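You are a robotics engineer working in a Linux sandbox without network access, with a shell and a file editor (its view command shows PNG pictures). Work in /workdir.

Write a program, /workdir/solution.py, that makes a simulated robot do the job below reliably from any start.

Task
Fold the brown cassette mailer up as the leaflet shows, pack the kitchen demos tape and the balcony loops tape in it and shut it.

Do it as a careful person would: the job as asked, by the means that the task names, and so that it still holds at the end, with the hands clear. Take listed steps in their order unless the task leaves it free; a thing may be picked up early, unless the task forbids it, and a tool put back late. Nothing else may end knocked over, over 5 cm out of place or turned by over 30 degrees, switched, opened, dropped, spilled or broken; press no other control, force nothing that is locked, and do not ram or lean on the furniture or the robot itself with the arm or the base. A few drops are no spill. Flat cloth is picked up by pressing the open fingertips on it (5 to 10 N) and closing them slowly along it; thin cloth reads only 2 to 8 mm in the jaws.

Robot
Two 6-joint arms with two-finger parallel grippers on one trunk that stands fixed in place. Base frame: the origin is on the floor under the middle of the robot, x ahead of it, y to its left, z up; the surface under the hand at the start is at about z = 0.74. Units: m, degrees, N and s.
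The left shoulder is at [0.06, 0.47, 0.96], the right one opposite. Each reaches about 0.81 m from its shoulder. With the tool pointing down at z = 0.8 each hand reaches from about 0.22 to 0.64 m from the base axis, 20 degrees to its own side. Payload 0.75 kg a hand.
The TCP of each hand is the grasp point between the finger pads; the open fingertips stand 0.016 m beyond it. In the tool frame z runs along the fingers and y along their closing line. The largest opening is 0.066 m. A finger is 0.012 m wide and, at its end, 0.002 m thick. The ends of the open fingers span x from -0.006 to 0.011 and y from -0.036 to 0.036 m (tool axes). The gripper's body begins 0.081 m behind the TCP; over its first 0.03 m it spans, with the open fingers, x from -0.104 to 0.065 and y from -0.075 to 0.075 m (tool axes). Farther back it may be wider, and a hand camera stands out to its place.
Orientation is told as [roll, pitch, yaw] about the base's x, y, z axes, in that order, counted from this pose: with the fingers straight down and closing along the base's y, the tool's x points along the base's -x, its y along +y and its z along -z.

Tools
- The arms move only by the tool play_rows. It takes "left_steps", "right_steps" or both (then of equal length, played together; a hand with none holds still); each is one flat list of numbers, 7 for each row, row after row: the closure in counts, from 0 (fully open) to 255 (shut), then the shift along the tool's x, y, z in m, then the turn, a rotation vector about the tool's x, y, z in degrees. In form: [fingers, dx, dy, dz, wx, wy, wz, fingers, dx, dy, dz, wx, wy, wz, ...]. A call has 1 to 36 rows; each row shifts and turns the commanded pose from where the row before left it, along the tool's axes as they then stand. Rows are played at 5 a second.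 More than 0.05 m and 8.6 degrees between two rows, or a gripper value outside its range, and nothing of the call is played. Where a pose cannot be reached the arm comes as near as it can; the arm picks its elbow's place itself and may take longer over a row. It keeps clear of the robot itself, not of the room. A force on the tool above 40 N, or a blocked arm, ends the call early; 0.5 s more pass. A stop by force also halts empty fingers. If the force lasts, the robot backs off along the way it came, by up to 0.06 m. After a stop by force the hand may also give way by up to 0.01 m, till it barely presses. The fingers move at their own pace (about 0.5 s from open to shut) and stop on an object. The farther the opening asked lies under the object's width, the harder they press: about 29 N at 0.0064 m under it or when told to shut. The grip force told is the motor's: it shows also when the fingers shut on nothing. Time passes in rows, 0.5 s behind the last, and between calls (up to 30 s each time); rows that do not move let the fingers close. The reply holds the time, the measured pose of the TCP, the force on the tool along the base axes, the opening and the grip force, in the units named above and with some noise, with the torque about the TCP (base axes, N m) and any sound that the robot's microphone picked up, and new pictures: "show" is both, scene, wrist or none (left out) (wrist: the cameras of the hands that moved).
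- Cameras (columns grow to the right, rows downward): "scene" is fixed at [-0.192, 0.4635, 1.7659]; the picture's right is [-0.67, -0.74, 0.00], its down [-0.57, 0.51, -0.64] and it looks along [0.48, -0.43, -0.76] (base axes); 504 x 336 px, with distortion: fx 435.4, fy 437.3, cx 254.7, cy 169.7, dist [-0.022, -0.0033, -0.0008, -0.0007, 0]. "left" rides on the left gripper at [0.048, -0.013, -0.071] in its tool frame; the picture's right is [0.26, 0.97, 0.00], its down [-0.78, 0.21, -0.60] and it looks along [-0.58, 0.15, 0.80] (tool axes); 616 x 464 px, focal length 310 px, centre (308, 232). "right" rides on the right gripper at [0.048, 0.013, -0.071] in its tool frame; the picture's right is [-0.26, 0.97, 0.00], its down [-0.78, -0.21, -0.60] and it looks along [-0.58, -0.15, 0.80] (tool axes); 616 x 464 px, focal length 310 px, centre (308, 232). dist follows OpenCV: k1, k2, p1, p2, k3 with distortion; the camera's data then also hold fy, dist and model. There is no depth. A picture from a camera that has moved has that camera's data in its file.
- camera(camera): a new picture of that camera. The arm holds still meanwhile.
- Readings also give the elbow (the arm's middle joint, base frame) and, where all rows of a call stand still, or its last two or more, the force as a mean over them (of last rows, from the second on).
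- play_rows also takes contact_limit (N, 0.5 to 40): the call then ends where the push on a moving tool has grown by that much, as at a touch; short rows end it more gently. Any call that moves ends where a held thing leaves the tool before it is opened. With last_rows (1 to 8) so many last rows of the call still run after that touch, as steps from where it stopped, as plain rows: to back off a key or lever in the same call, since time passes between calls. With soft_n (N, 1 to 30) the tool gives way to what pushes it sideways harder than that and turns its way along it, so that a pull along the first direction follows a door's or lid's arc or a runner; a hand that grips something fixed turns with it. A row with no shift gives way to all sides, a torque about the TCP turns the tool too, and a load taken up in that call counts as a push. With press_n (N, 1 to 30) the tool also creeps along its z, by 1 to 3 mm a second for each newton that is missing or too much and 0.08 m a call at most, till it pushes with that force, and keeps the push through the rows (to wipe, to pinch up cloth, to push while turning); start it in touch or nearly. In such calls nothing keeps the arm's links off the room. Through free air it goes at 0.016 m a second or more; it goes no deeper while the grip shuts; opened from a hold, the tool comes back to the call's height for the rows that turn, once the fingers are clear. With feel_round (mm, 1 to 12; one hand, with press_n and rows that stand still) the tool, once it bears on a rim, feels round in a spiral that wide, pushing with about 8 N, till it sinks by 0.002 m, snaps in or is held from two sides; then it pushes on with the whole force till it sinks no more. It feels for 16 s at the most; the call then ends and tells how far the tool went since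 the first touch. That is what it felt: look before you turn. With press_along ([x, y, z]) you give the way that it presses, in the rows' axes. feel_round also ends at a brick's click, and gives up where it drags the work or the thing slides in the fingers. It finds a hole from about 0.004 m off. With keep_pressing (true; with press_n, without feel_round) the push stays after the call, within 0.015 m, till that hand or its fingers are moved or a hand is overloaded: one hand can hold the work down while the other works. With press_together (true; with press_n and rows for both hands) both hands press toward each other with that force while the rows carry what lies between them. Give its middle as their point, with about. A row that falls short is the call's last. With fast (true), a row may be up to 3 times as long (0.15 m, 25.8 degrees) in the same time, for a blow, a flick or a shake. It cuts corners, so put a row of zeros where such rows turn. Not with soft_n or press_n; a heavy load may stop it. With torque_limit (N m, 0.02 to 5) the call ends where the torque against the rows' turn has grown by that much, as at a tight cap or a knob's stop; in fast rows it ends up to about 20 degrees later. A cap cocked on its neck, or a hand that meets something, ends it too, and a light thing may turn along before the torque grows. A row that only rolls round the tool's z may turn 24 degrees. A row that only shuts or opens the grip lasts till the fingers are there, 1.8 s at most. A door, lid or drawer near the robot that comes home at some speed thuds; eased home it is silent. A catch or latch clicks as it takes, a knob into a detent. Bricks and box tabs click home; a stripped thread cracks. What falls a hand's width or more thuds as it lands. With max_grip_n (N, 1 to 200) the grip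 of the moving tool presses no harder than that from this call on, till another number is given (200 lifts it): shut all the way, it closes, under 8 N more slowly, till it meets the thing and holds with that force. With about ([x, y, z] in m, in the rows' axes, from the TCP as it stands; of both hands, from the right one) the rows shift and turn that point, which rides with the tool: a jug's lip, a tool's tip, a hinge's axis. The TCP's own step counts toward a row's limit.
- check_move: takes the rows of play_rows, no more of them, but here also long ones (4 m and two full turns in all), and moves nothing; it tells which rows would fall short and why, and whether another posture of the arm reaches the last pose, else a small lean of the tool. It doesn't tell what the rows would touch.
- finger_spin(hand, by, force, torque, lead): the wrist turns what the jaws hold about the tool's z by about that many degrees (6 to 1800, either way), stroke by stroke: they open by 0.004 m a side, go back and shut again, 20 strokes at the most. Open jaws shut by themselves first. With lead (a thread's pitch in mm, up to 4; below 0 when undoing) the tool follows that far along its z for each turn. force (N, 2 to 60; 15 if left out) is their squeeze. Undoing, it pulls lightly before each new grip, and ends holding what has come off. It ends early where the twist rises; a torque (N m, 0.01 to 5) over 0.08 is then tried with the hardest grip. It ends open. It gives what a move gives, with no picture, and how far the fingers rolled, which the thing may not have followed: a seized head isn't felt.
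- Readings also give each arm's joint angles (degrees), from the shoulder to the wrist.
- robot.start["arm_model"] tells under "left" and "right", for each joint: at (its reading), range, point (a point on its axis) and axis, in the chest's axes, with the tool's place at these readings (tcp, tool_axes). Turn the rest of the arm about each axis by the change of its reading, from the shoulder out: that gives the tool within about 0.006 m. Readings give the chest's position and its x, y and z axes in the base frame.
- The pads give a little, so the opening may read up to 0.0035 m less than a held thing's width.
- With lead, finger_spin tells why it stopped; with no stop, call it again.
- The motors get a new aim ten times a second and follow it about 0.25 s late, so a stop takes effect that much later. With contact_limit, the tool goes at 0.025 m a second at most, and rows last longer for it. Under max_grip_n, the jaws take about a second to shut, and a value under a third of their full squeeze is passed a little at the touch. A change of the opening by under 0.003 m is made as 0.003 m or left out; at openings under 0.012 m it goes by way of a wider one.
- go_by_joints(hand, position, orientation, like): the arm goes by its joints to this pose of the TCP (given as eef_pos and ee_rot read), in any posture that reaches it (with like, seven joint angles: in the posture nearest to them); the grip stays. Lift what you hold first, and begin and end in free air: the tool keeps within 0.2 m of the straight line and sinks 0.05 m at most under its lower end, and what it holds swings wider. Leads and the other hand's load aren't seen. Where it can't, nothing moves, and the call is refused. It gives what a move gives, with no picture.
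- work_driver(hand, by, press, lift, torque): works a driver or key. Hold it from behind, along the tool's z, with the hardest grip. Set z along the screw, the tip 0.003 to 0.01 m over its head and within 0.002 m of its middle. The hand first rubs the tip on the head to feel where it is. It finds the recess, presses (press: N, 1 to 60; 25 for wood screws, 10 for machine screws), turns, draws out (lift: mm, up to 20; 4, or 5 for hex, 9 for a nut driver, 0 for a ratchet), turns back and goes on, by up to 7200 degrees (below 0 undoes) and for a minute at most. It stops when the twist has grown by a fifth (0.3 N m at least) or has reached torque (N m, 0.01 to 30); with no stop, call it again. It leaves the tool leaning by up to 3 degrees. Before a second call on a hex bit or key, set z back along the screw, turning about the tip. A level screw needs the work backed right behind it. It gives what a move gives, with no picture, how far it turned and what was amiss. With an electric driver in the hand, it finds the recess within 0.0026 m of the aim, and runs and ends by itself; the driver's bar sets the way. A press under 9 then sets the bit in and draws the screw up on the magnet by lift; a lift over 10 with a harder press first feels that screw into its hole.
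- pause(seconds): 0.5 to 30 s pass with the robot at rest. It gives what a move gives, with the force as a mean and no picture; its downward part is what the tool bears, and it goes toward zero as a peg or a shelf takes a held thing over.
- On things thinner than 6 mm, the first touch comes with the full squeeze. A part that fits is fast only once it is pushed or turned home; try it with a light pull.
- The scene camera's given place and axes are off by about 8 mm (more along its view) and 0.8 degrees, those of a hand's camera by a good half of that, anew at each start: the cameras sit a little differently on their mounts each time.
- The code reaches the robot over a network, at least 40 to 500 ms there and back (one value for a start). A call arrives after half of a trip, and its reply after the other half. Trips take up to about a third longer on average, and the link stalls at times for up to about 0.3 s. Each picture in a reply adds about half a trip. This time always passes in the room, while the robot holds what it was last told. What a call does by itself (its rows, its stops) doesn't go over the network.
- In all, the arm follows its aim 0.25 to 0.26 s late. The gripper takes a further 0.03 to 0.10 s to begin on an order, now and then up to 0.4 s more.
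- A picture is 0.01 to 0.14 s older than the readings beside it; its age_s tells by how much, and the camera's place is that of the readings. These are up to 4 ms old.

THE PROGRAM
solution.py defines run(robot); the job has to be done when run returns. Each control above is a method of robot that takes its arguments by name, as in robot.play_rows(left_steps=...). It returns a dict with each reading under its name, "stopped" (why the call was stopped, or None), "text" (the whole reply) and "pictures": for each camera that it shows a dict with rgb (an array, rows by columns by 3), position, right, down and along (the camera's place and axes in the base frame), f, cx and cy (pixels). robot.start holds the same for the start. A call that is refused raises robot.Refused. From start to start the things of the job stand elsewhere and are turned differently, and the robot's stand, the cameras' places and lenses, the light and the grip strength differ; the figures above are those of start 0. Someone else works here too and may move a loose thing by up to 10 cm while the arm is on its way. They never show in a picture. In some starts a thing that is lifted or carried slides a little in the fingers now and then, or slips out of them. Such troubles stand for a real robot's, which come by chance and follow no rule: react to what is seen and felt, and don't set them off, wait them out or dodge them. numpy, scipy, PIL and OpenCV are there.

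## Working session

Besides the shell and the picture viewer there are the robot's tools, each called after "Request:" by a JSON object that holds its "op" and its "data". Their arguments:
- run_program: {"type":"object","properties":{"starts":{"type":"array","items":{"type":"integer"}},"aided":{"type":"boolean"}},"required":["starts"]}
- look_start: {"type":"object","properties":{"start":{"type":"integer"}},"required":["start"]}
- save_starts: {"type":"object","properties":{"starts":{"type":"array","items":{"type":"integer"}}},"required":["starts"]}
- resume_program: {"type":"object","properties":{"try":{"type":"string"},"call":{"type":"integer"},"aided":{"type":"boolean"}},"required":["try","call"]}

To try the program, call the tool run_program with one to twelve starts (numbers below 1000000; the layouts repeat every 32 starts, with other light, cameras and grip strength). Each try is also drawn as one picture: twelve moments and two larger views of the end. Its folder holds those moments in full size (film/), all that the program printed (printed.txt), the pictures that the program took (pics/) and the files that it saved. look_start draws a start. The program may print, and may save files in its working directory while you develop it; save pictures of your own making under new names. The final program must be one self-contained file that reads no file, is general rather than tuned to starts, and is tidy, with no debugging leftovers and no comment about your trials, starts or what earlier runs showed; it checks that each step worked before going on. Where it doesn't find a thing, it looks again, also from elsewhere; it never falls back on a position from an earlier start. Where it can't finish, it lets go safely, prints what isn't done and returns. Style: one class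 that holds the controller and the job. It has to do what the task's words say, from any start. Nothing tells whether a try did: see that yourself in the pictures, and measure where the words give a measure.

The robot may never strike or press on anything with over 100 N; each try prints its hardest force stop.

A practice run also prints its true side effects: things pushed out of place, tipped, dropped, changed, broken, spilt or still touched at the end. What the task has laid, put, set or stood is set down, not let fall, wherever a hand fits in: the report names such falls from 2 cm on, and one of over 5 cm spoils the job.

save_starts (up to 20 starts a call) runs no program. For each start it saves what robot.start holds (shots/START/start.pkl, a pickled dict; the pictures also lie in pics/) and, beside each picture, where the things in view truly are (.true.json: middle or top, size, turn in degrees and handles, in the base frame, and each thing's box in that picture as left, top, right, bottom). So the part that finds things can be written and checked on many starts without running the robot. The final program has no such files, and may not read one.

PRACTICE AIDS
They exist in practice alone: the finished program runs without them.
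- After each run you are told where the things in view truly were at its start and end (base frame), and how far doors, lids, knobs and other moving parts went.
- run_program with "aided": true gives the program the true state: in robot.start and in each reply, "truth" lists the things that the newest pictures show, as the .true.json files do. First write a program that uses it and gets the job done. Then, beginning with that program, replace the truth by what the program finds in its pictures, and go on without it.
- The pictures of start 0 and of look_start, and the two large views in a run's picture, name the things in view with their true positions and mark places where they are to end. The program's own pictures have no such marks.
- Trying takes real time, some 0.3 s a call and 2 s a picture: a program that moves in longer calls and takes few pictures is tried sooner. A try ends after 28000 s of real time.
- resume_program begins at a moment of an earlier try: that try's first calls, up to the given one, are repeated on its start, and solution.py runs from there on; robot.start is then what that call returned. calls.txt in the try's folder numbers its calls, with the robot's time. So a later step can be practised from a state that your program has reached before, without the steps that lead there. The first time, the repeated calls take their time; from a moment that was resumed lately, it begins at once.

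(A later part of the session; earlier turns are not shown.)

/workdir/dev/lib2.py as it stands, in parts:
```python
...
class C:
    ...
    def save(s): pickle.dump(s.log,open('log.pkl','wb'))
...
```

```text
truly, at the end (base frame, m): brown cassette mailer left wall top middle [0.369, 0.201, 0.799], turned to 91.4 degrees (shut 90.0, open 0.0); brown cassette mailer right wall top middle [0.34, 0.044, 0.799], turned to 91.4 degrees (shut 90.0, open 0.0); brown cassette mailer left lid wing middle [0.369, 0.191, 0.776], turned to 96.0 degrees (shut 90.0, open 0.0); brown cassette mailer left outer wall middle [0.37, 0.205, 0.771], turned to 89.5 degrees (shut 90.0, open 0.0); brown cassette mailer left inner wall middle [0.369, 0.198, 0.771], turned to 87.9 degrees (shut 90.0, open 0.0); brown cassette mailer right lid wing middle [0.343, 0.055, 0.776], turned to 98.5 degrees (shut 90.0, open 0.0); brown cassette mailer right outer wall middle [0.34, 0.04, 0.771], turned to 89.5 degrees (shut 90.0, open 0.0); brown cassette mailer right inner wall middle [0.341, 0.047, 0.771], turned to 87.9 degrees (shut 90.0, open 0.0); brown cassette mailer lid middle [0.355, 0.122, 0.797], turned to 91.5 degrees (shut 90.0, open 0.0); brown cassette mailer front wall middle [0.303, 0.132, 0.77], turned to 89.3 degrees (shut 90.0, open 0.0); brown cassette mailer tuck flap middle [0.306, 0.132, 0.769], turned to 88.1 degrees (shut 90.0, open 0.0); tape stand middle [0.347, -0.11, 0.753], turned -93.0 degrees; brown cassette mailer back wall middle [0.406, 0.113, 0.771], turned to 91.1 degrees (shut 90.0, open 0.0); blue synth plug middle [0.52, -0.256, 0.747], turned -90.0 degrees; mailer leaflet middle [0.738, 0.214, 0.873], turned -99.0 degrees; blue synth plug middle [0.52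, -0.281, 0.747], turned -90.0 degrees
truly, parts that move: brown cassette mailer left lid wing turns from 90 (shut) to 0 (open) degrees: 0 at the start, -0.6 to 164.1 on the way, 96 at the end; brown cassette mailer lid turns from 90 (shut) to 0 (open) degrees: -0 at the start, -3.9 to 91.5 on the way, 91.5 at the end; brown cassette mailer left back ear turns from 90 (shut) to 0 (open) degrees: 0 at the start, -21.8 to 143.9 on the way, 89.5 at the end; brown cassette mailer right inner wall turns from 90 (shut) to 0 (open) degrees: 0 at the start, 0 to 107.2 on the way, 87.9 at the end; brown cassette mailer tuck flap turns from 90 (shut) to 0 (open) degrees: -0 at the start, -0.9 to 129.8 on the way, 88.1 at the end; brown cassette mailer back wall turns from 90 (shut) to 0 (open) degrees: -0 at the start, -0 to 133.1 on the way, 91.1 at the end; brown cassette mailer right wall top turns from 90 (shut) to 0 (open) degrees: 0 at the start, 0 to 98.7 on the way, 91.4 at the end; brown cassette mailer right outer wall turns from 90 (shut) to 0 (open) degrees: -0 at the start, -0 to 90.5 on the way, 89.5 at the end
Done: both tapes are packed and the mailer is shut.

start 150: the program ran to its end; ended at 1414 s after 507 calls; force stops 0; side effects: none; picture: runs/110_start150/film.png
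truly, at the start (base frame, m): brown cassette mailer middle [0.375, 0.14, 0.741], turned -84.0 degrees; kitchen demos tape middle [0.489, -0.126, 0.784], turned -89.0 degrees; brown cassette mailer inside top [0.379, 0.14, 0.743], turned -84.0 degrees; balcony loops tape middle [0.49, -0.206, 0.784], turned -89.0 degrees; brown cassette mailer back wall middle [0.457, 0.149, 0.741], turned to -0.0 degrees (shut 90.0, open 0.0); brown cassette mailer left outer wall middle [0.363, 0.252, 0.741], turned to -0.0 degrees (shut 90.0, open 0.0); brown cassette mailer front wall middle [0.295, 0.131, 0.741], turned to 0.0 degrees (shut 90.0, open 0.0); brown cassette mailer left back ear middle [0.444, 0.251, 0.741], turned to 0.0 degrees (shut 90.0, open 0.0); brown cassette mailer left front ear middle [0.285, 0.234, 0.741], turned to -0.0 degrees (shut 90.0, open 0.0); brown cassette mailer left wall top middle [0.36, 0.284, 0.741], turned to 0.0 degrees (shut 90.0, open 0.0); brown cassette mailer right outer wall middle [0.387, 0.028, 0.741], turned to -0.0 degrees (shut 90.0, open 0.0); brown cassette mailer left inner wall middle [0.356, 0.316, 0.741], turned to 0.0 degrees (shut 90.0, open 0.0); brown cassette mailer right back ear middle [0.466, 0.046, 0.741], turned to 0.0 degrees (shut 90.0, open 0.0); brown cassette mailer lid middle [0.536, 0.157, 0.741], turned to -0.0 degrees (shut 90.0, open 0.0); brown cassette mailer right front ear middle [0.307, 0.029, 0.741], turned to -0.0 degrees (shut 90.0, open 0.0); brown cassette mailer left lid wing middle [0.526, 0.25, 0.741], turned to 0.0 degrees (shut 90.0, open 0.0)
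truly, at the end (base frame, m): brown cassette mailer right wall top middle [0.33, 0.043, 0.8], turned to 89.7 degrees (shut 90.0, open 0.0); brown cassette mailer left wall top middle [0.363, 0.2, 0.8], turned to 89.6 degrees (shut 90.0, open 0.0); brown cassette mailer right lid wing middle [0.333, 0.052, 0.776], turned to 94.0 degrees (shut 90.0, open 0.0); brown cassette mailer left lid wing middle [0.362, 0.19, 0.776], turned to 96.0 degrees (shut 90.0, open 0.0); brown cassette mailer right outer wall middle [0.329, 0.04, 0.771], turned to 89.5 degrees (shut 90.0, open 0.0); brown cassette mailer left outer wall middle [0.363, 0.203, 0.771], turned to 89.5 degrees (shut 90.0, open 0.0); brown cassette mailer right inner wall middle [0.331, 0.047, 0.771], turned to 89.6 degrees (shut 90.0, open 0.0); brown cassette mailer left inner wall middle [0.362, 0.196, 0.771], turned to 89.7 degrees (shut 90.0, open 0.0); brown cassette mailer lid middle [0.347, 0.121, 0.797], turned to 91.5 degrees (shut 90.0, open 0.0); brown cassette mailer front wall middle [0.295, 0.132, 0.77], turned to 89.3 degrees (shut 90.0, open 0.0); brown cassette mailer tuck flap middle [0.298, 0.132, 0.769], turned to 88.1 degrees (shut 90.0, open 0.0); brown cassette mailer back wall middle [0.397, 0.111, 0.771], turned to 91.1 degrees (shut 90.0, open 0.0); tape stand middle [0.489, -0.168, 0.753], turned -89.0 degrees
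truly, parts that move: brown cassette mailer back wall turns from 90 (shut) to 0 (open) degrees: -0 at the start, -0.1 to 132.3 on the way, 91.1 at the end; brown cassette mailer left outer wall turns from 90 (shut) to 0 (open) degrees: -0 at the start, -0 to 90.2 on the way, 89.5 at the end; brown cassette mailer front wall turns from 90 (shut) to 0 (open) degrees: 0 at the start, -0.1 to 144.5 on the way, 89.3 at the end; brown cassette mailer left back ear turns from 90 (shut) to 0 (open) degrees: 0 at the start, -21.7 to 144.6 on the way, 89.5 at the end; brown cassette mailer left front ear turns from 90 (shut) to 0 (open) degrees: -0 at the start, -28.4 to 144.4 on the way, 89.4 at the end; brown cassette mailer left wall top turns from 90 (shut) to 0 (open) degrees: 0 at the start, 0 to 98.4 on the way, 89.6 at the end; brown cassette mailer right outer wall turns from 90 (shut) to 0 (open) degrees: -0 at the start, -0 to 90.5 on the way, 89.5 at the end; brown cassette mailer left inner wall turns from 90 (shut) to 0 (open) degrees: 0 at the start, 0 to 106.6 on the way, 89.7 at the end
Done: both tapes are packed and the mailer is shut.

start 151: the program ran to its end; ended at 1520 s after 530 calls; force stops 0; side effects: none; picture: runs/110_start151/film.png
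truly, at the start (base frame, m): brown cassette mailer middle [0.376, 0.086, 0.742], turned -119.0 degrees; kitchen demos tape middle [0.315, -0.143, 0.785], turned -67.0 degrees; brown cassette mailer inside top [0.38, 0.084, 0.743], turned -119.0 degrees; balcony loops tape middle [0.347, -0.216, 0.784], turned -67.0 degrees; tape stand middle [0.331, -0.179, 0.754], turned -67.0 degrees; brown cassette mailer front wall middle [0.305, 0.126, 0.742], turned to -0.0 degrees (shut 90.0, open 0.0); brown cassette mailer left front ear middle [0.357, 0.215, 0.742], turned to -0.0 degrees (shut 90.0, open 0.0); brown cassette mailer left outer wall middle [0.431, 0.184, 0.742], turned to -0.0 degrees (shut 90.0, open 0.0); brown cassette mailer right inner wall middle [0.289, -0.068, 0.742], turned to -0.0 degrees (shut 90.0, open 0.0); brown cassette mailer right front ear middle [0.256, 0.035, 0.742], turned to -0.0 degrees (shut 90.0, open 0.0); brown cassette mailer left wall top middle [0.447, 0.212, 0.742], turned to 0.0 degrees (shut 90.0, open 0.0); brown cassette mailer right back ear middle [0.395, -0.043, 0.742], turned to 0.0 degrees (shut 90.0, open 0.0); brown cassette mailer right lid wing middle [0.471, -0.075, 0.742], turned to 0.0 degrees (shut 90.0, open 0.0); brown cassette mailer right wall top middle [0.305, -0.04, 0.742], turned to -0.1 degrees (shut 90.0, open 0.0); blue synth plug middle [0.52, -0.306, 0.747], turned -90.0 degrees; brown cassette mailer right outer wall middle [0.321, -0.012, 0.742], turned to 0.0 degrees (shut 90.0, open 0.0)
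truly, at the end (base frame, m): brown cassette mailer right wall top middle [0.357, 0.035, 0.799], turned to 90.9 degrees (shut 90.0, open 0.0); brown cassette mailer left wall top middle [0.381, 0.194, 0.799], turned to 90.7 degrees (shut 90.0, open 0.0); brown cassette mailer right lid wing middle [0.36, 0.046, 0.776], turned to 98.6 degrees (shut 90.0, open 0.0); brown cassette mailer right outer wall middle [0.357, 0.032, 0.771], turned to 89.5 degrees (shut 90.0, open 0.0); brown cassette mailer left lid wing middle [0.38, 0.184, 0.776], turned to 94.7 degrees (shut 90.0, open 0.0); brown cassette mailer right inner wall middle [0.358, 0.039, 0.771], turned to 88.4 degrees (shut 90.0, open 0.0); brown cassette mailer left outer wall middle [0.381, 0.197, 0.771], turned to 89.5 degrees (shut 90.0, open 0.0); brown cassette mailer left inner wall middle [0.38, 0.19, 0.771], turned to 88.6 degrees (shut 90.0, open 0.0); brown cassette mailer lid middle [0.369, 0.114, 0.797], turned to 91.3 degrees (shut 90.0, open 0.0); brown cassette mailer front wall middle [0.317, 0.122, 0.77], turned to 89.2 degrees (shut 90.0, open 0.0); brown cassette mailer tuck flap middle [0.32, 0.122, 0.769], turned to 88.2 degrees (shut 90.0, open 0.0); brown cassette mailer back wall middle [0.42, 0.107, 0.771], turned to 91.2 degrees (shut 90.0, open 0.0); tape stand middle [0.331, -0.18, 0.753], turned -67.0 degrees; mailer leaflet middle [0.72, 0.143, 0.873], turned -75.0 degrees; blue synth plug middle [0.52, -0.306, 0.747], turned -90.0 degrees
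truly, parts that move: brown cassette mailer front wall turns from 90 (shut) to 0 (open) degrees: -0 at the start, -0.2 to 143 on the way, 89.2 at the end; brown cassette mailer left front ear turns from 90 (shut) to 0 (open) degrees: -0 at the start, -27.8 to 147.9 on the way, 89.4 at the end; brown cassette mailer left outer wall turns from 90 (shut) to 0 (open) degrees: -0 at the start, -0 to 90.4 on the way, 89.5 at the end; brown cassette mailer right inner wall turns from 90 (shut) to 0 (open) degrees: -0 at the start, -0.3 to 109.4 on the way, 88.4 at the end; brown cassette mailer right front ear turns from 90 (shut) to 0 (open) degrees: -0 at the start, -14.1 to 143.1 on the way, 89.4 at the end; brown cassette mailer left wall top turns from 90 (shut) to 0 (open) degrees: 0 at the start, 0 to 98.5 on the way, 90.7 at the end; brown cassette mailer right back ear turns from 90 (shut) to 0 (open) degrees: 0 at the start, -0.5 to 135 on the way, 89.5 at the end; brown cassette mailer right lid wing turns from 90 (shut) to 0 (open) degrees: 0 at the start, -2.8 to 164.5 on the way, 98.6 at the end
Done: both tapes are packed and the mailer is shut.

start 152: the program ran to its end; ended at 1496 s after 538 calls; force stops 0; side effects: none; picture: runs/110_start152/film.png
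truly, at the start (base frame, m): brown cassette mailer middle [0.323, 0.172, 0.741], turned -101.0 degrees; kitchen demos tape middle [0.374, -0.11, 0.784], turned -74.0 degrees; brown cassette mailer inside top [0.327, 0.172, 0.743], turned -101.0 degrees; balcony loops tape middle [0.397, -0.187, 0.784], turned -74.0 degrees; brown cassette mailer back wall middle [0.403, 0.157, 0.741], turned to -0.0 degrees (shut 90.0, open 0.0); brown cassette mailer left outer wall middle [0.344, 0.283, 0.741], turned to -0.0 degrees (shut 90.0, open 0.0); brown cassette mailer left back ear middle [0.421, 0.259, 0.741], turned to 0.0 degrees (shut 90.0, open 0.0); brown cassette mailer left wall top middle [0.35, 0.315, 0.741], turned to 0.0 degrees (shut 90.0, open 0.0); brown cassette mailer front wall middle [0.243, 0.187, 0.741], turned to 0.0 degrees (shut 90.0, open 0.0); brown cassette mailer left front ear middle [0.264, 0.288, 0.741], turned to -0.0 degrees (shut 90.0, open 0.0); brown cassette mailer left inner wall middle [0.356, 0.346, 0.741], turned to 0.0 degrees (shut 90.0, open 0.0); brown cassette mailer lid middle [0.482, 0.142, 0.741], turned to -0.0 degrees (shut 90.0, open 0.0); brown cassette mailer left lid wing middle [0.5, 0.234, 0.741], turned to 0.0 degrees (shut 90.0, open 0.0); brown cassette mailer right back ear middle [0.383, 0.056, 0.741], turned to 0.0 degrees (shut 90.0, open 0.0); brown cassette mailer right outer wall middle [0.302, 0.062, 0.741], turned to -0.0 degrees (shut 90.0, open 0.0); tape stand middle [0.385, -0.148, 0.753], turned -74.0 degrees
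truly, at the end (base frame, m): brown cassette mailer left wall top middle [0.385, 0.198, 0.799], turned to 91.6 degrees (shut 90.0, open 0.0); brown cassette mailer right wall top middle [0.362, 0.04, 0.799], turned to 91.3 degrees (shut 90.0, open 0.0); brown cassette mailer left lid wing middle [0.384, 0.187, 0.776], turned to 98.7 degrees (shut 90.0, open 0.0); brown cassette mailer left outer wall middle [0.385, 0.202, 0.771], turned to 89.5 degrees (shut 90.0, open 0.0); brown cassette mailer left inner wall middle [0.384, 0.195, 0.771], turned to 87.7 degrees (shut 90.0, open 0.0); brown cassette mailer right lid wing middle [0.364, 0.05, 0.776], turned to 97.1 degrees (shut 90.0, open 0.0); brown cassette mailer right outer wall middle [0.361, 0.036, 0.771], turned to 89.5 degrees (shut 90.0, open 0.0); brown cassette mailer right inner wall middle [0.362, 0.043, 0.771], turned to 88.0 degrees (shut 90.0, open 0.0); brown cassette mailer lid middle [0.374, 0.119, 0.797], turned to 91.4 degrees (shut 90.0, open 0.0); brown cassette mailer front wall middle [0.321, 0.127, 0.77], turned to 89.3 degrees (shut 90.0, open 0.0); brown cassette mailer tuck flap middle [0.324, 0.126, 0.769], turned to 88.1 degrees (shut 90.0, open 0.0); brown cassette mailer back wall middle [0.425, 0.111, 0.771], turned to 91.1 degrees (shut 90.0, open 0.0); tape stand middle [0.385, -0.149, 0.753], turned -74.0 degrees; mailer leaflet middle [0.727, 0.143, 0.873], turned -96.0 degrees; blue synth plug middle [0.52, -0.305, 0.747], turned -90.0 degrees
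truly, parts that move: brown cassette mailer back wall turns from 90 (shut) to 0 (open) degrees: -0 at the start, -0.2 to 132.7 on the way, 91.1 at the end; brown cassette mailer left outer wall turns from 90 (shut) to 0 (open) degrees: -0 at the start, -0 to 90.4 on the way, 89.5 at the end; brown cassette mailer left back ear turns from 90 (shut) to 0 (open) degrees: 0 at the start, -21.8 to 142.4 on the way, 89.5 at the end; brown cassette mailer left wall top turns from 90 (shut) to 0 (open) degrees: 0 at the start, -0.1 to 99.3 on the way, 91.6 at the end; brown cassette mailer front wall turns from 90 (shut) to 0 (open) degrees: 0 at the start, 0 to 143 on the way, 89.3 at the end; brown cassette mailer left front ear turns from 90 (shut) to 0 (open) degrees: -0 at the start, -29 to 148.5 on the way, 89.4 at the end; brown cassette mailer left inner wall turns from 90 (shut) to 0 (open) degrees: 0 at the start, -0.1 to 104.9 on the way, 87.7 at the end; brown cassette mailer lid turns from 90 (shut) to 0 (open) degrees: -0 at the start, -4 to 91.5 on the way, 91.4 at the end
Done: both tapes are packed and the mailer is shut.

start 153: the program ran to its end; ended at 1458 s after 538 calls; force stops 0; side effects: none; picture: runs/110_start153/film.png
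truly, at the start (base frame, m): brown cassette mailer middle [0.301, 0.194, 0.741], turned -106.0 degrees; kitchen demos tape middle [0.441, -0.092, 0.784], turned -95.0 degrees; brown cassette mailer inside top [0.305, 0.193, 0.743], turned -106.0 degrees; balcony loops tape middle [0.434, -0.172, 0.784], turned -95.0 degrees; brown cassette mailer back wall middle [0.38, 0.172, 0.741], turned to -0.0 degrees (shut 90.0, open 0.0); tape stand middle [0.438, -0.132, 0.753], turned -95.0 degrees; brown cassette mailer right inner wall middle [0.253, 0.024, 0.741], turned to 0.0 degrees (shut 90.0, open 0.0); brown cassette mailer left back ear middle [0.407, 0.271, 0.741], turned to 0.0 degrees (shut 90.0, open 0.0); brown cassette mailer right back ear middle [0.35, 0.073, 0.741], turned to 0.0 degrees (shut 90.0, open 0.0); brown cassette mailer right wall top middle [0.262, 0.055, 0.741], turned to 0.0 degrees (shut 90.0, open 0.0); brown cassette mailer left outer wall middle [0.332, 0.302, 0.741], turned to -0.0 degrees (shut 90.0, open 0.0); brown cassette mailer lid middle [0.457, 0.15, 0.741], turned to -0.0 degrees (shut 90.0, open 0.0); brown cassette mailer right lid wing middle [0.432, 0.06, 0.741], turned to 0.0 degrees (shut 90.0, open 0.0); brown cassette mailer left lid wing middle [0.483, 0.24, 0.741], turned to 0.0 degrees (shut 90.0, open 0.0); brown cassette mailer right outer wall middle [0.271, 0.086, 0.741], turned to -0.0 degrees (shut 90.0, open 0.0); brown cassette mailer left wall top middle [0.341, 0.333, 0.741], turned to 0.0 degrees (shut 90.0, open 0.0)
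truly, at the end (base frame, m): brown cassette mailer middle [0.353, 0.106, 0.741], turned -104.0 degrees; kitchen demos tape middle [0.365, 0.1, 0.751], turned 20.0 degrees; brown cassette mailer inside top [0.357, 0.105, 0.743], turned -104.0 degrees; balcony loops tape middle [0.367, 0.103, 0.768], turned 27.0 degrees; brown cassette mailer tuck flap middle [0.386, 0.098, 0.912], turned to 67.5 degrees (shut 90.0, open 0.0); brown cassette mailer right lid wing middle [0.37, 0.03, 0.852], turned to 96.7 degrees (shut 90.0, open 0.0); brown cassette mailer left lid wing middle [0.404, 0.166, 0.852], turned to 94.5 degrees (shut 90.0, open 0.0); brown cassette mailer lid middle [0.407, 0.092, 0.85], turned to -1.4 degrees (shut 90.0, open 0.0); brown cassette mailer right wall top middle [0.334, 0.028, 0.8], turned to 89.9 degrees (shut 90.0, open 0.0); brown cassette mailer left wall top middle [0.373, 0.184, 0.8], turned to 88.5 degrees (shut 90.0, open 0.0); brown cassette mailer right outer wall middle [0.333, 0.025, 0.771], turned to 89.5 degrees (shut 90.0, open 0.0); brown cassette mailer left front ear middle [0.345, 0.191, 0.769], turned to 89.5 degrees (shut 90.0, open 0.0); brown cassette mailer right inner wall middle [0.335, 0.032, 0.771], turned to 89.4 degrees (shut 90.0, open 0.0); brown cassette mailer left outer wall middle [0.374, 0.187, 0.771], turned to 89.5 degrees (shut 90.0, open 0.0); brown cassette mailer left inner wall middle [0.372, 0.18, 0.771], turned to 90.8 degrees (shut 90.0, open 0.0); brown cassette mailer right back ear middle [0.363, 0.021, 0.769], turned to 89.4 degrees (shut 90.0, open 0.0)
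truly, parts that move: brown cassette mailer back wall turns from 90 (shut) to 0 (open) degrees: -0 at the start, -0.1 to 133.2 on the way, 89.2 at the end; brown cassette mailer right inner wall turns from 90 (shut) to 0 (open) degrees: 0 at the start, -0.2 to 110.6 on the way, 89.4 at the end; brown cassette mailer left back ear turns from 90 (shut) to 0 (open) degrees: 0 at the start, -20.8 to 142.9 on the way, 89.4 at the end; brown cassette mailer right back ear turns from 90 (shut) to 0 (open) degrees: 0 at the start, 0 to 135.5 on the way, 89.4 at the end; brown cassette mailer right wall top turns from 90 (shut) to 0 (open) degrees: 0 at the start, -0.3 to 97.4 on the way, 89.9 at the end; brown cassette mailer left outer wall turns from 90 (shut) to 0 (open) degrees: -0 at the start, -0 to 90.4 on the way, 89.5 at the end; brown cassette mailer lid turns from 90 (shut) to 0 (open) degrees: -0 at the start, -3.6 to 12.3 on the way, -1.4 at the end; brown cassette mailer right lid wing turns from 90 (shut) to 0 (open) degrees: 0 at the start, -2.8 to 161.1 on the way, 96.7 at the end
Setback: the left hand does not reach
Setback: the left hand does not reach
Setback: the left hand does not reach
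Setback: the left hand does not reach
Setback: the left hand does not reach
Stopped: it did not work in several tries. Not done: lid shut.
```

```bash
cd /workdir; cmp prog.py solution.py && cmp solution.py runs/110_start153/solution.py && echo same; p=runs/110_start153/pics; ls $p/*.png | tail -16 | tr '\n' ' '; tail -40 runs/110_start153/calls.txt | tr '\n' ';'; sed -n 56,68p src/b_ctl.py; sed -n 143,157p src/b_ctl.py; python3 mont.py 4 .6 $(ls $p/*_left.png | tail -7 | head -4) $(ls $p/*_right.png | tail -7 | head -4)
```

```text
same
runs/110_start153/pics/526_left.png runs/110_start153/pics/527_right.png runs/110_start153/pics/549_left.png runs/110_start153/pics/550_right.png runs/110_start153/pics/569_left.png runs/110_start153/pics/570_right.png runs/110_start153/pics/574_left.png runs/110_start153/pics/575_right.png runs/110_start153/pics/579_left.png runs/110_start153/pics/580_right.png runs/110_start153/pics/584_left.png runs/110_start153/pics/585_right.png runs/110_start153/pics/589_left.png runs/110_start153/pics/590_right.png runs/110_start153/pics/594_left.png runs/110_start153/pics/595_right.png 499 1345.5 s play_rows;500 1346.9 s play_rows;501 1347.8 s play_rows;502 1351.7 s play_rows;503 1353.7 s play_rows;504 1358.9 s play_rows;505 1389.4 s pause;506 1392.2 s play_rows;507 1393.8 s play_rows;508 1395.0 s play_rows;509 1397.8 s play_rows;510 1403.7 s play_rows;511 1406.3 s play_rows;512 1407.3 s play_rows;513 1408.3 s play_rows;514 1412.0 s play_rows;515 1412.8 s play_rows;516 1416.0 s play_rows;517 1417.0 s play_rows;518 1418.1 s play_rows;519 1422.0 s play_rows;520 1422.8 s play_rows;521 1426.0 s play_rows;522 1427.0 s play_rows;523 1428.1 s play_rows;524 1432.1 s play_rows;525 1433.0 s play_rows;526 1436.2 s play_rows;527 1437.2 s play_rows;528 1438.3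 s play_rows;529 1442.3 s play_rows;530 1443.1 s play_rows;531 1446.3 s play_rows;532 1447.3 s play_rows;533 1448.3 s play_rows;534 1452.2 s play_rows;535 1453.0 s play_rows;536 1456.2 s play_rows;537 1457.2 s play_rows;538 1458.3 s play_rows;        return self.tip(h, self.arms[h].goal)

    def solve(self, h, T, near=None, flipped=False):
        arm = self.arms[h]
        return inverse(h, inv(arm.base) @ self.box @ T @ inv(arm.tool @ TIP), near, flipped) - arm.zero

    def command(self, h, q):
        """Make q the arm's goal and return the TCP pose that has to be commanded for it."""
        arm = self.arms[h]
        arm.way = np.clip(arm.way + (q - arm.goal) / np.radians(.08), -1, 1)
        arm.goal = q
        arm.command = forward(h, q + lead(h, q, arm.way, arm.wrench) + arm.bias)
        return arm.command
    def swing(self, h, T, opening=None, flipped=False, angle=7):
        """Move a hand through free air by its joints."""
        arm = self.arms[h]
        arm.bias = np.zeros(6)
        arm.opening = arm.opening if opening is None else opening
        q = self.solve(h, T, flipped=flipped)
        if flipped or arm.goal[4] < 0 or arm.drifted:
            self.change_posture(h, q)
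        count = int(np.degrees(abs(q - arm.goal)).max() / 12) + 1
        while True:
            poses = [self.tip(h, between_joints) for between_joints in np.linspace(arm.goal, q, count + 1)]
            if all(steps_between(A, B, 35, angle) == 1 for A, B in zip(poses, poses[1:])):
                return self.play({h: [(T, arm.opening) for T in poses[1:]]})
            count += 1
```

View /workdir/m.png

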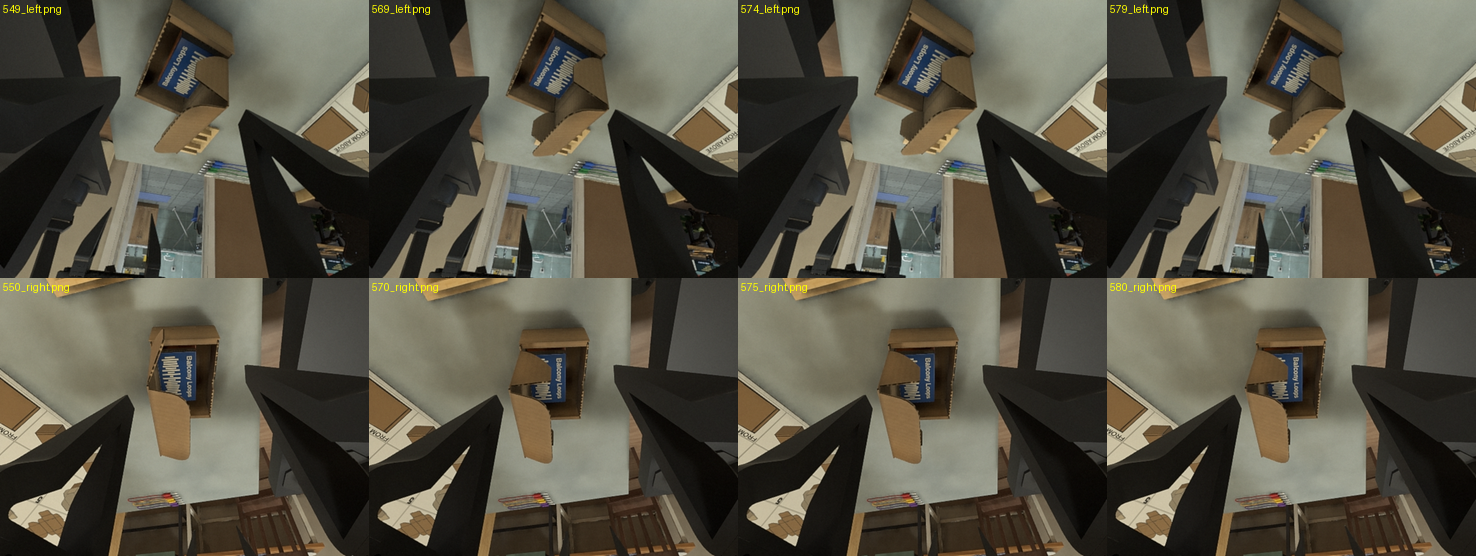

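```bash
cd /workdir; cat > /tmp/fin.py <<'E'
import glob
from PIL import Image, ImageDraw
W=Image.new('RGB',(5*300,4*260));d=ImageDraw.Draw(W)
for k,s in enumerate(range(143,153)):
    fs=sorted(glob.glob(f'runs/110_start{s}/pics/*_right.png'))
    for r,f in enumerate(fs[-2:]):
        W.paste(Image.open(f).crop((160,40,460,300)),(300*(k%5),520*(k//5)+260*r))
    d.text((300*(k%5)+3,520*(k//5)+3),str(s),fill=(255,255,0))
W.save('m.png')
E
python3 /tmp/fin.py; grep -nE "open\(|pickle|truth|^class |^import|^from|print\(" solution.py; awk 'length>120' solution.py | wc -l
```

```text
7:import re
8:from contextlib import suppress
9:from functools import partial
10:from types import SimpleNamespace
12:import cv2
13:import numpy as np
14:from numpy.linalg import inv, norm
15:from scipy.ndimage import gaussian_filter, map_coordinates
16:from scipy.optimize import least_squares
17:from scipy.spatial.transform import Rotation
475:class Setback(Exception):
503:class MailerPacker:
1558:            print(f"Setback: {setback}")
1583:            print("Done: both tapes are packed and the mailer is shut.")
1585:            print(f"Stopped: {setback}. Not done: {', '.join(stage[0] for stage in stages)}.")
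0
```

View /workdir/m.png

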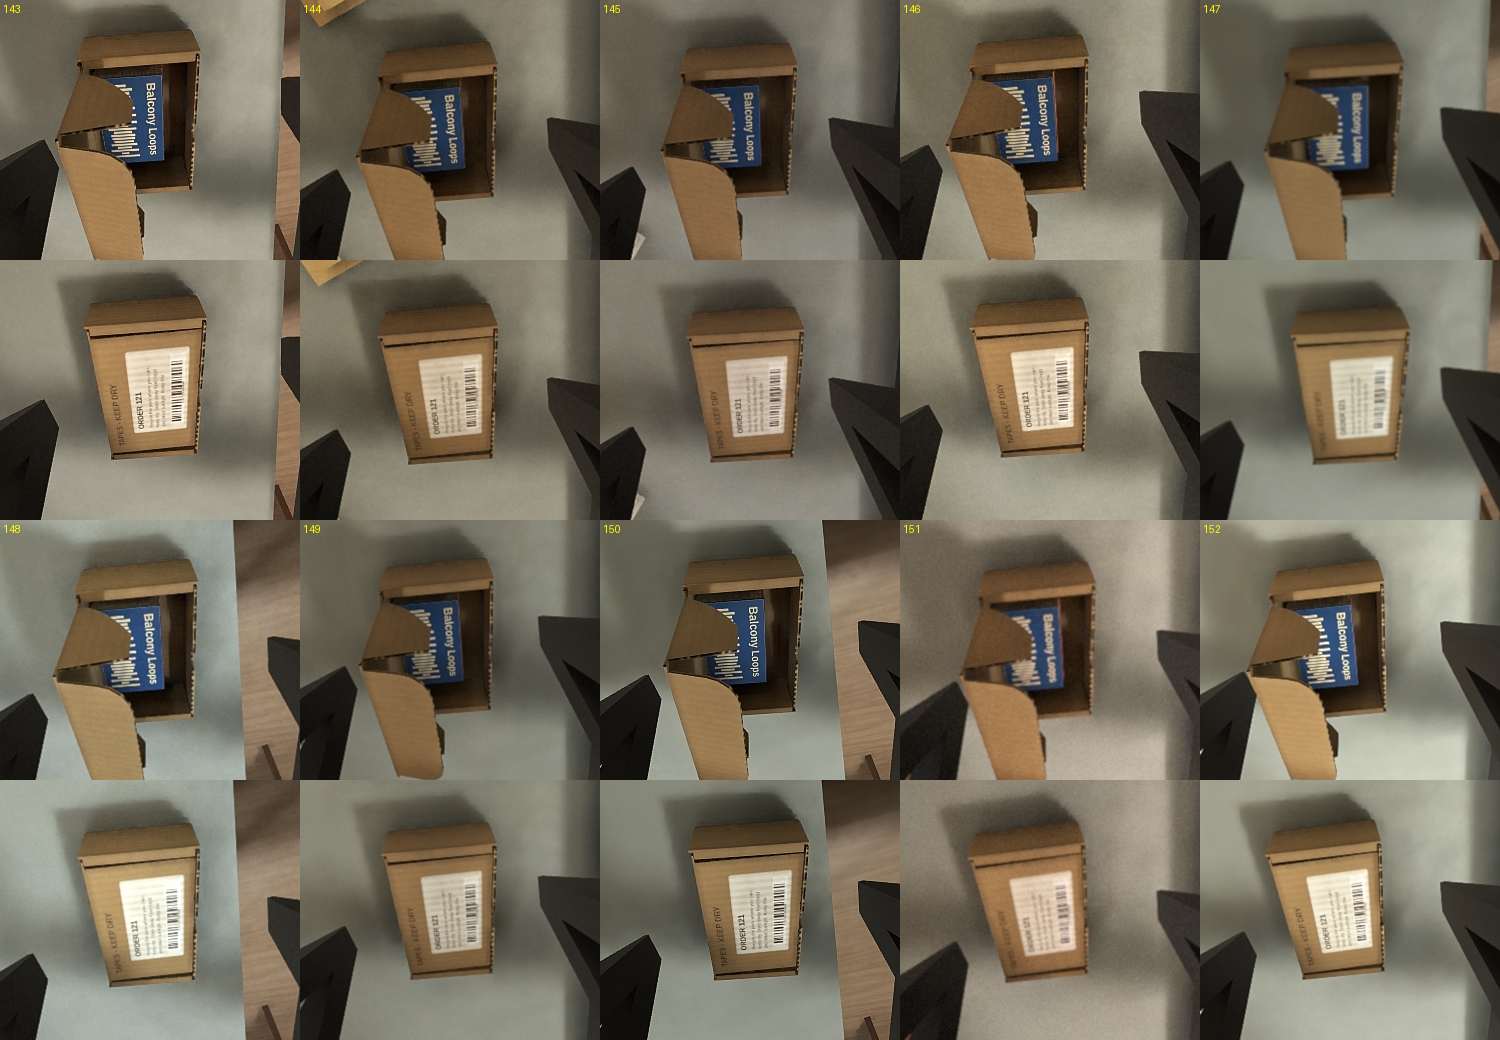

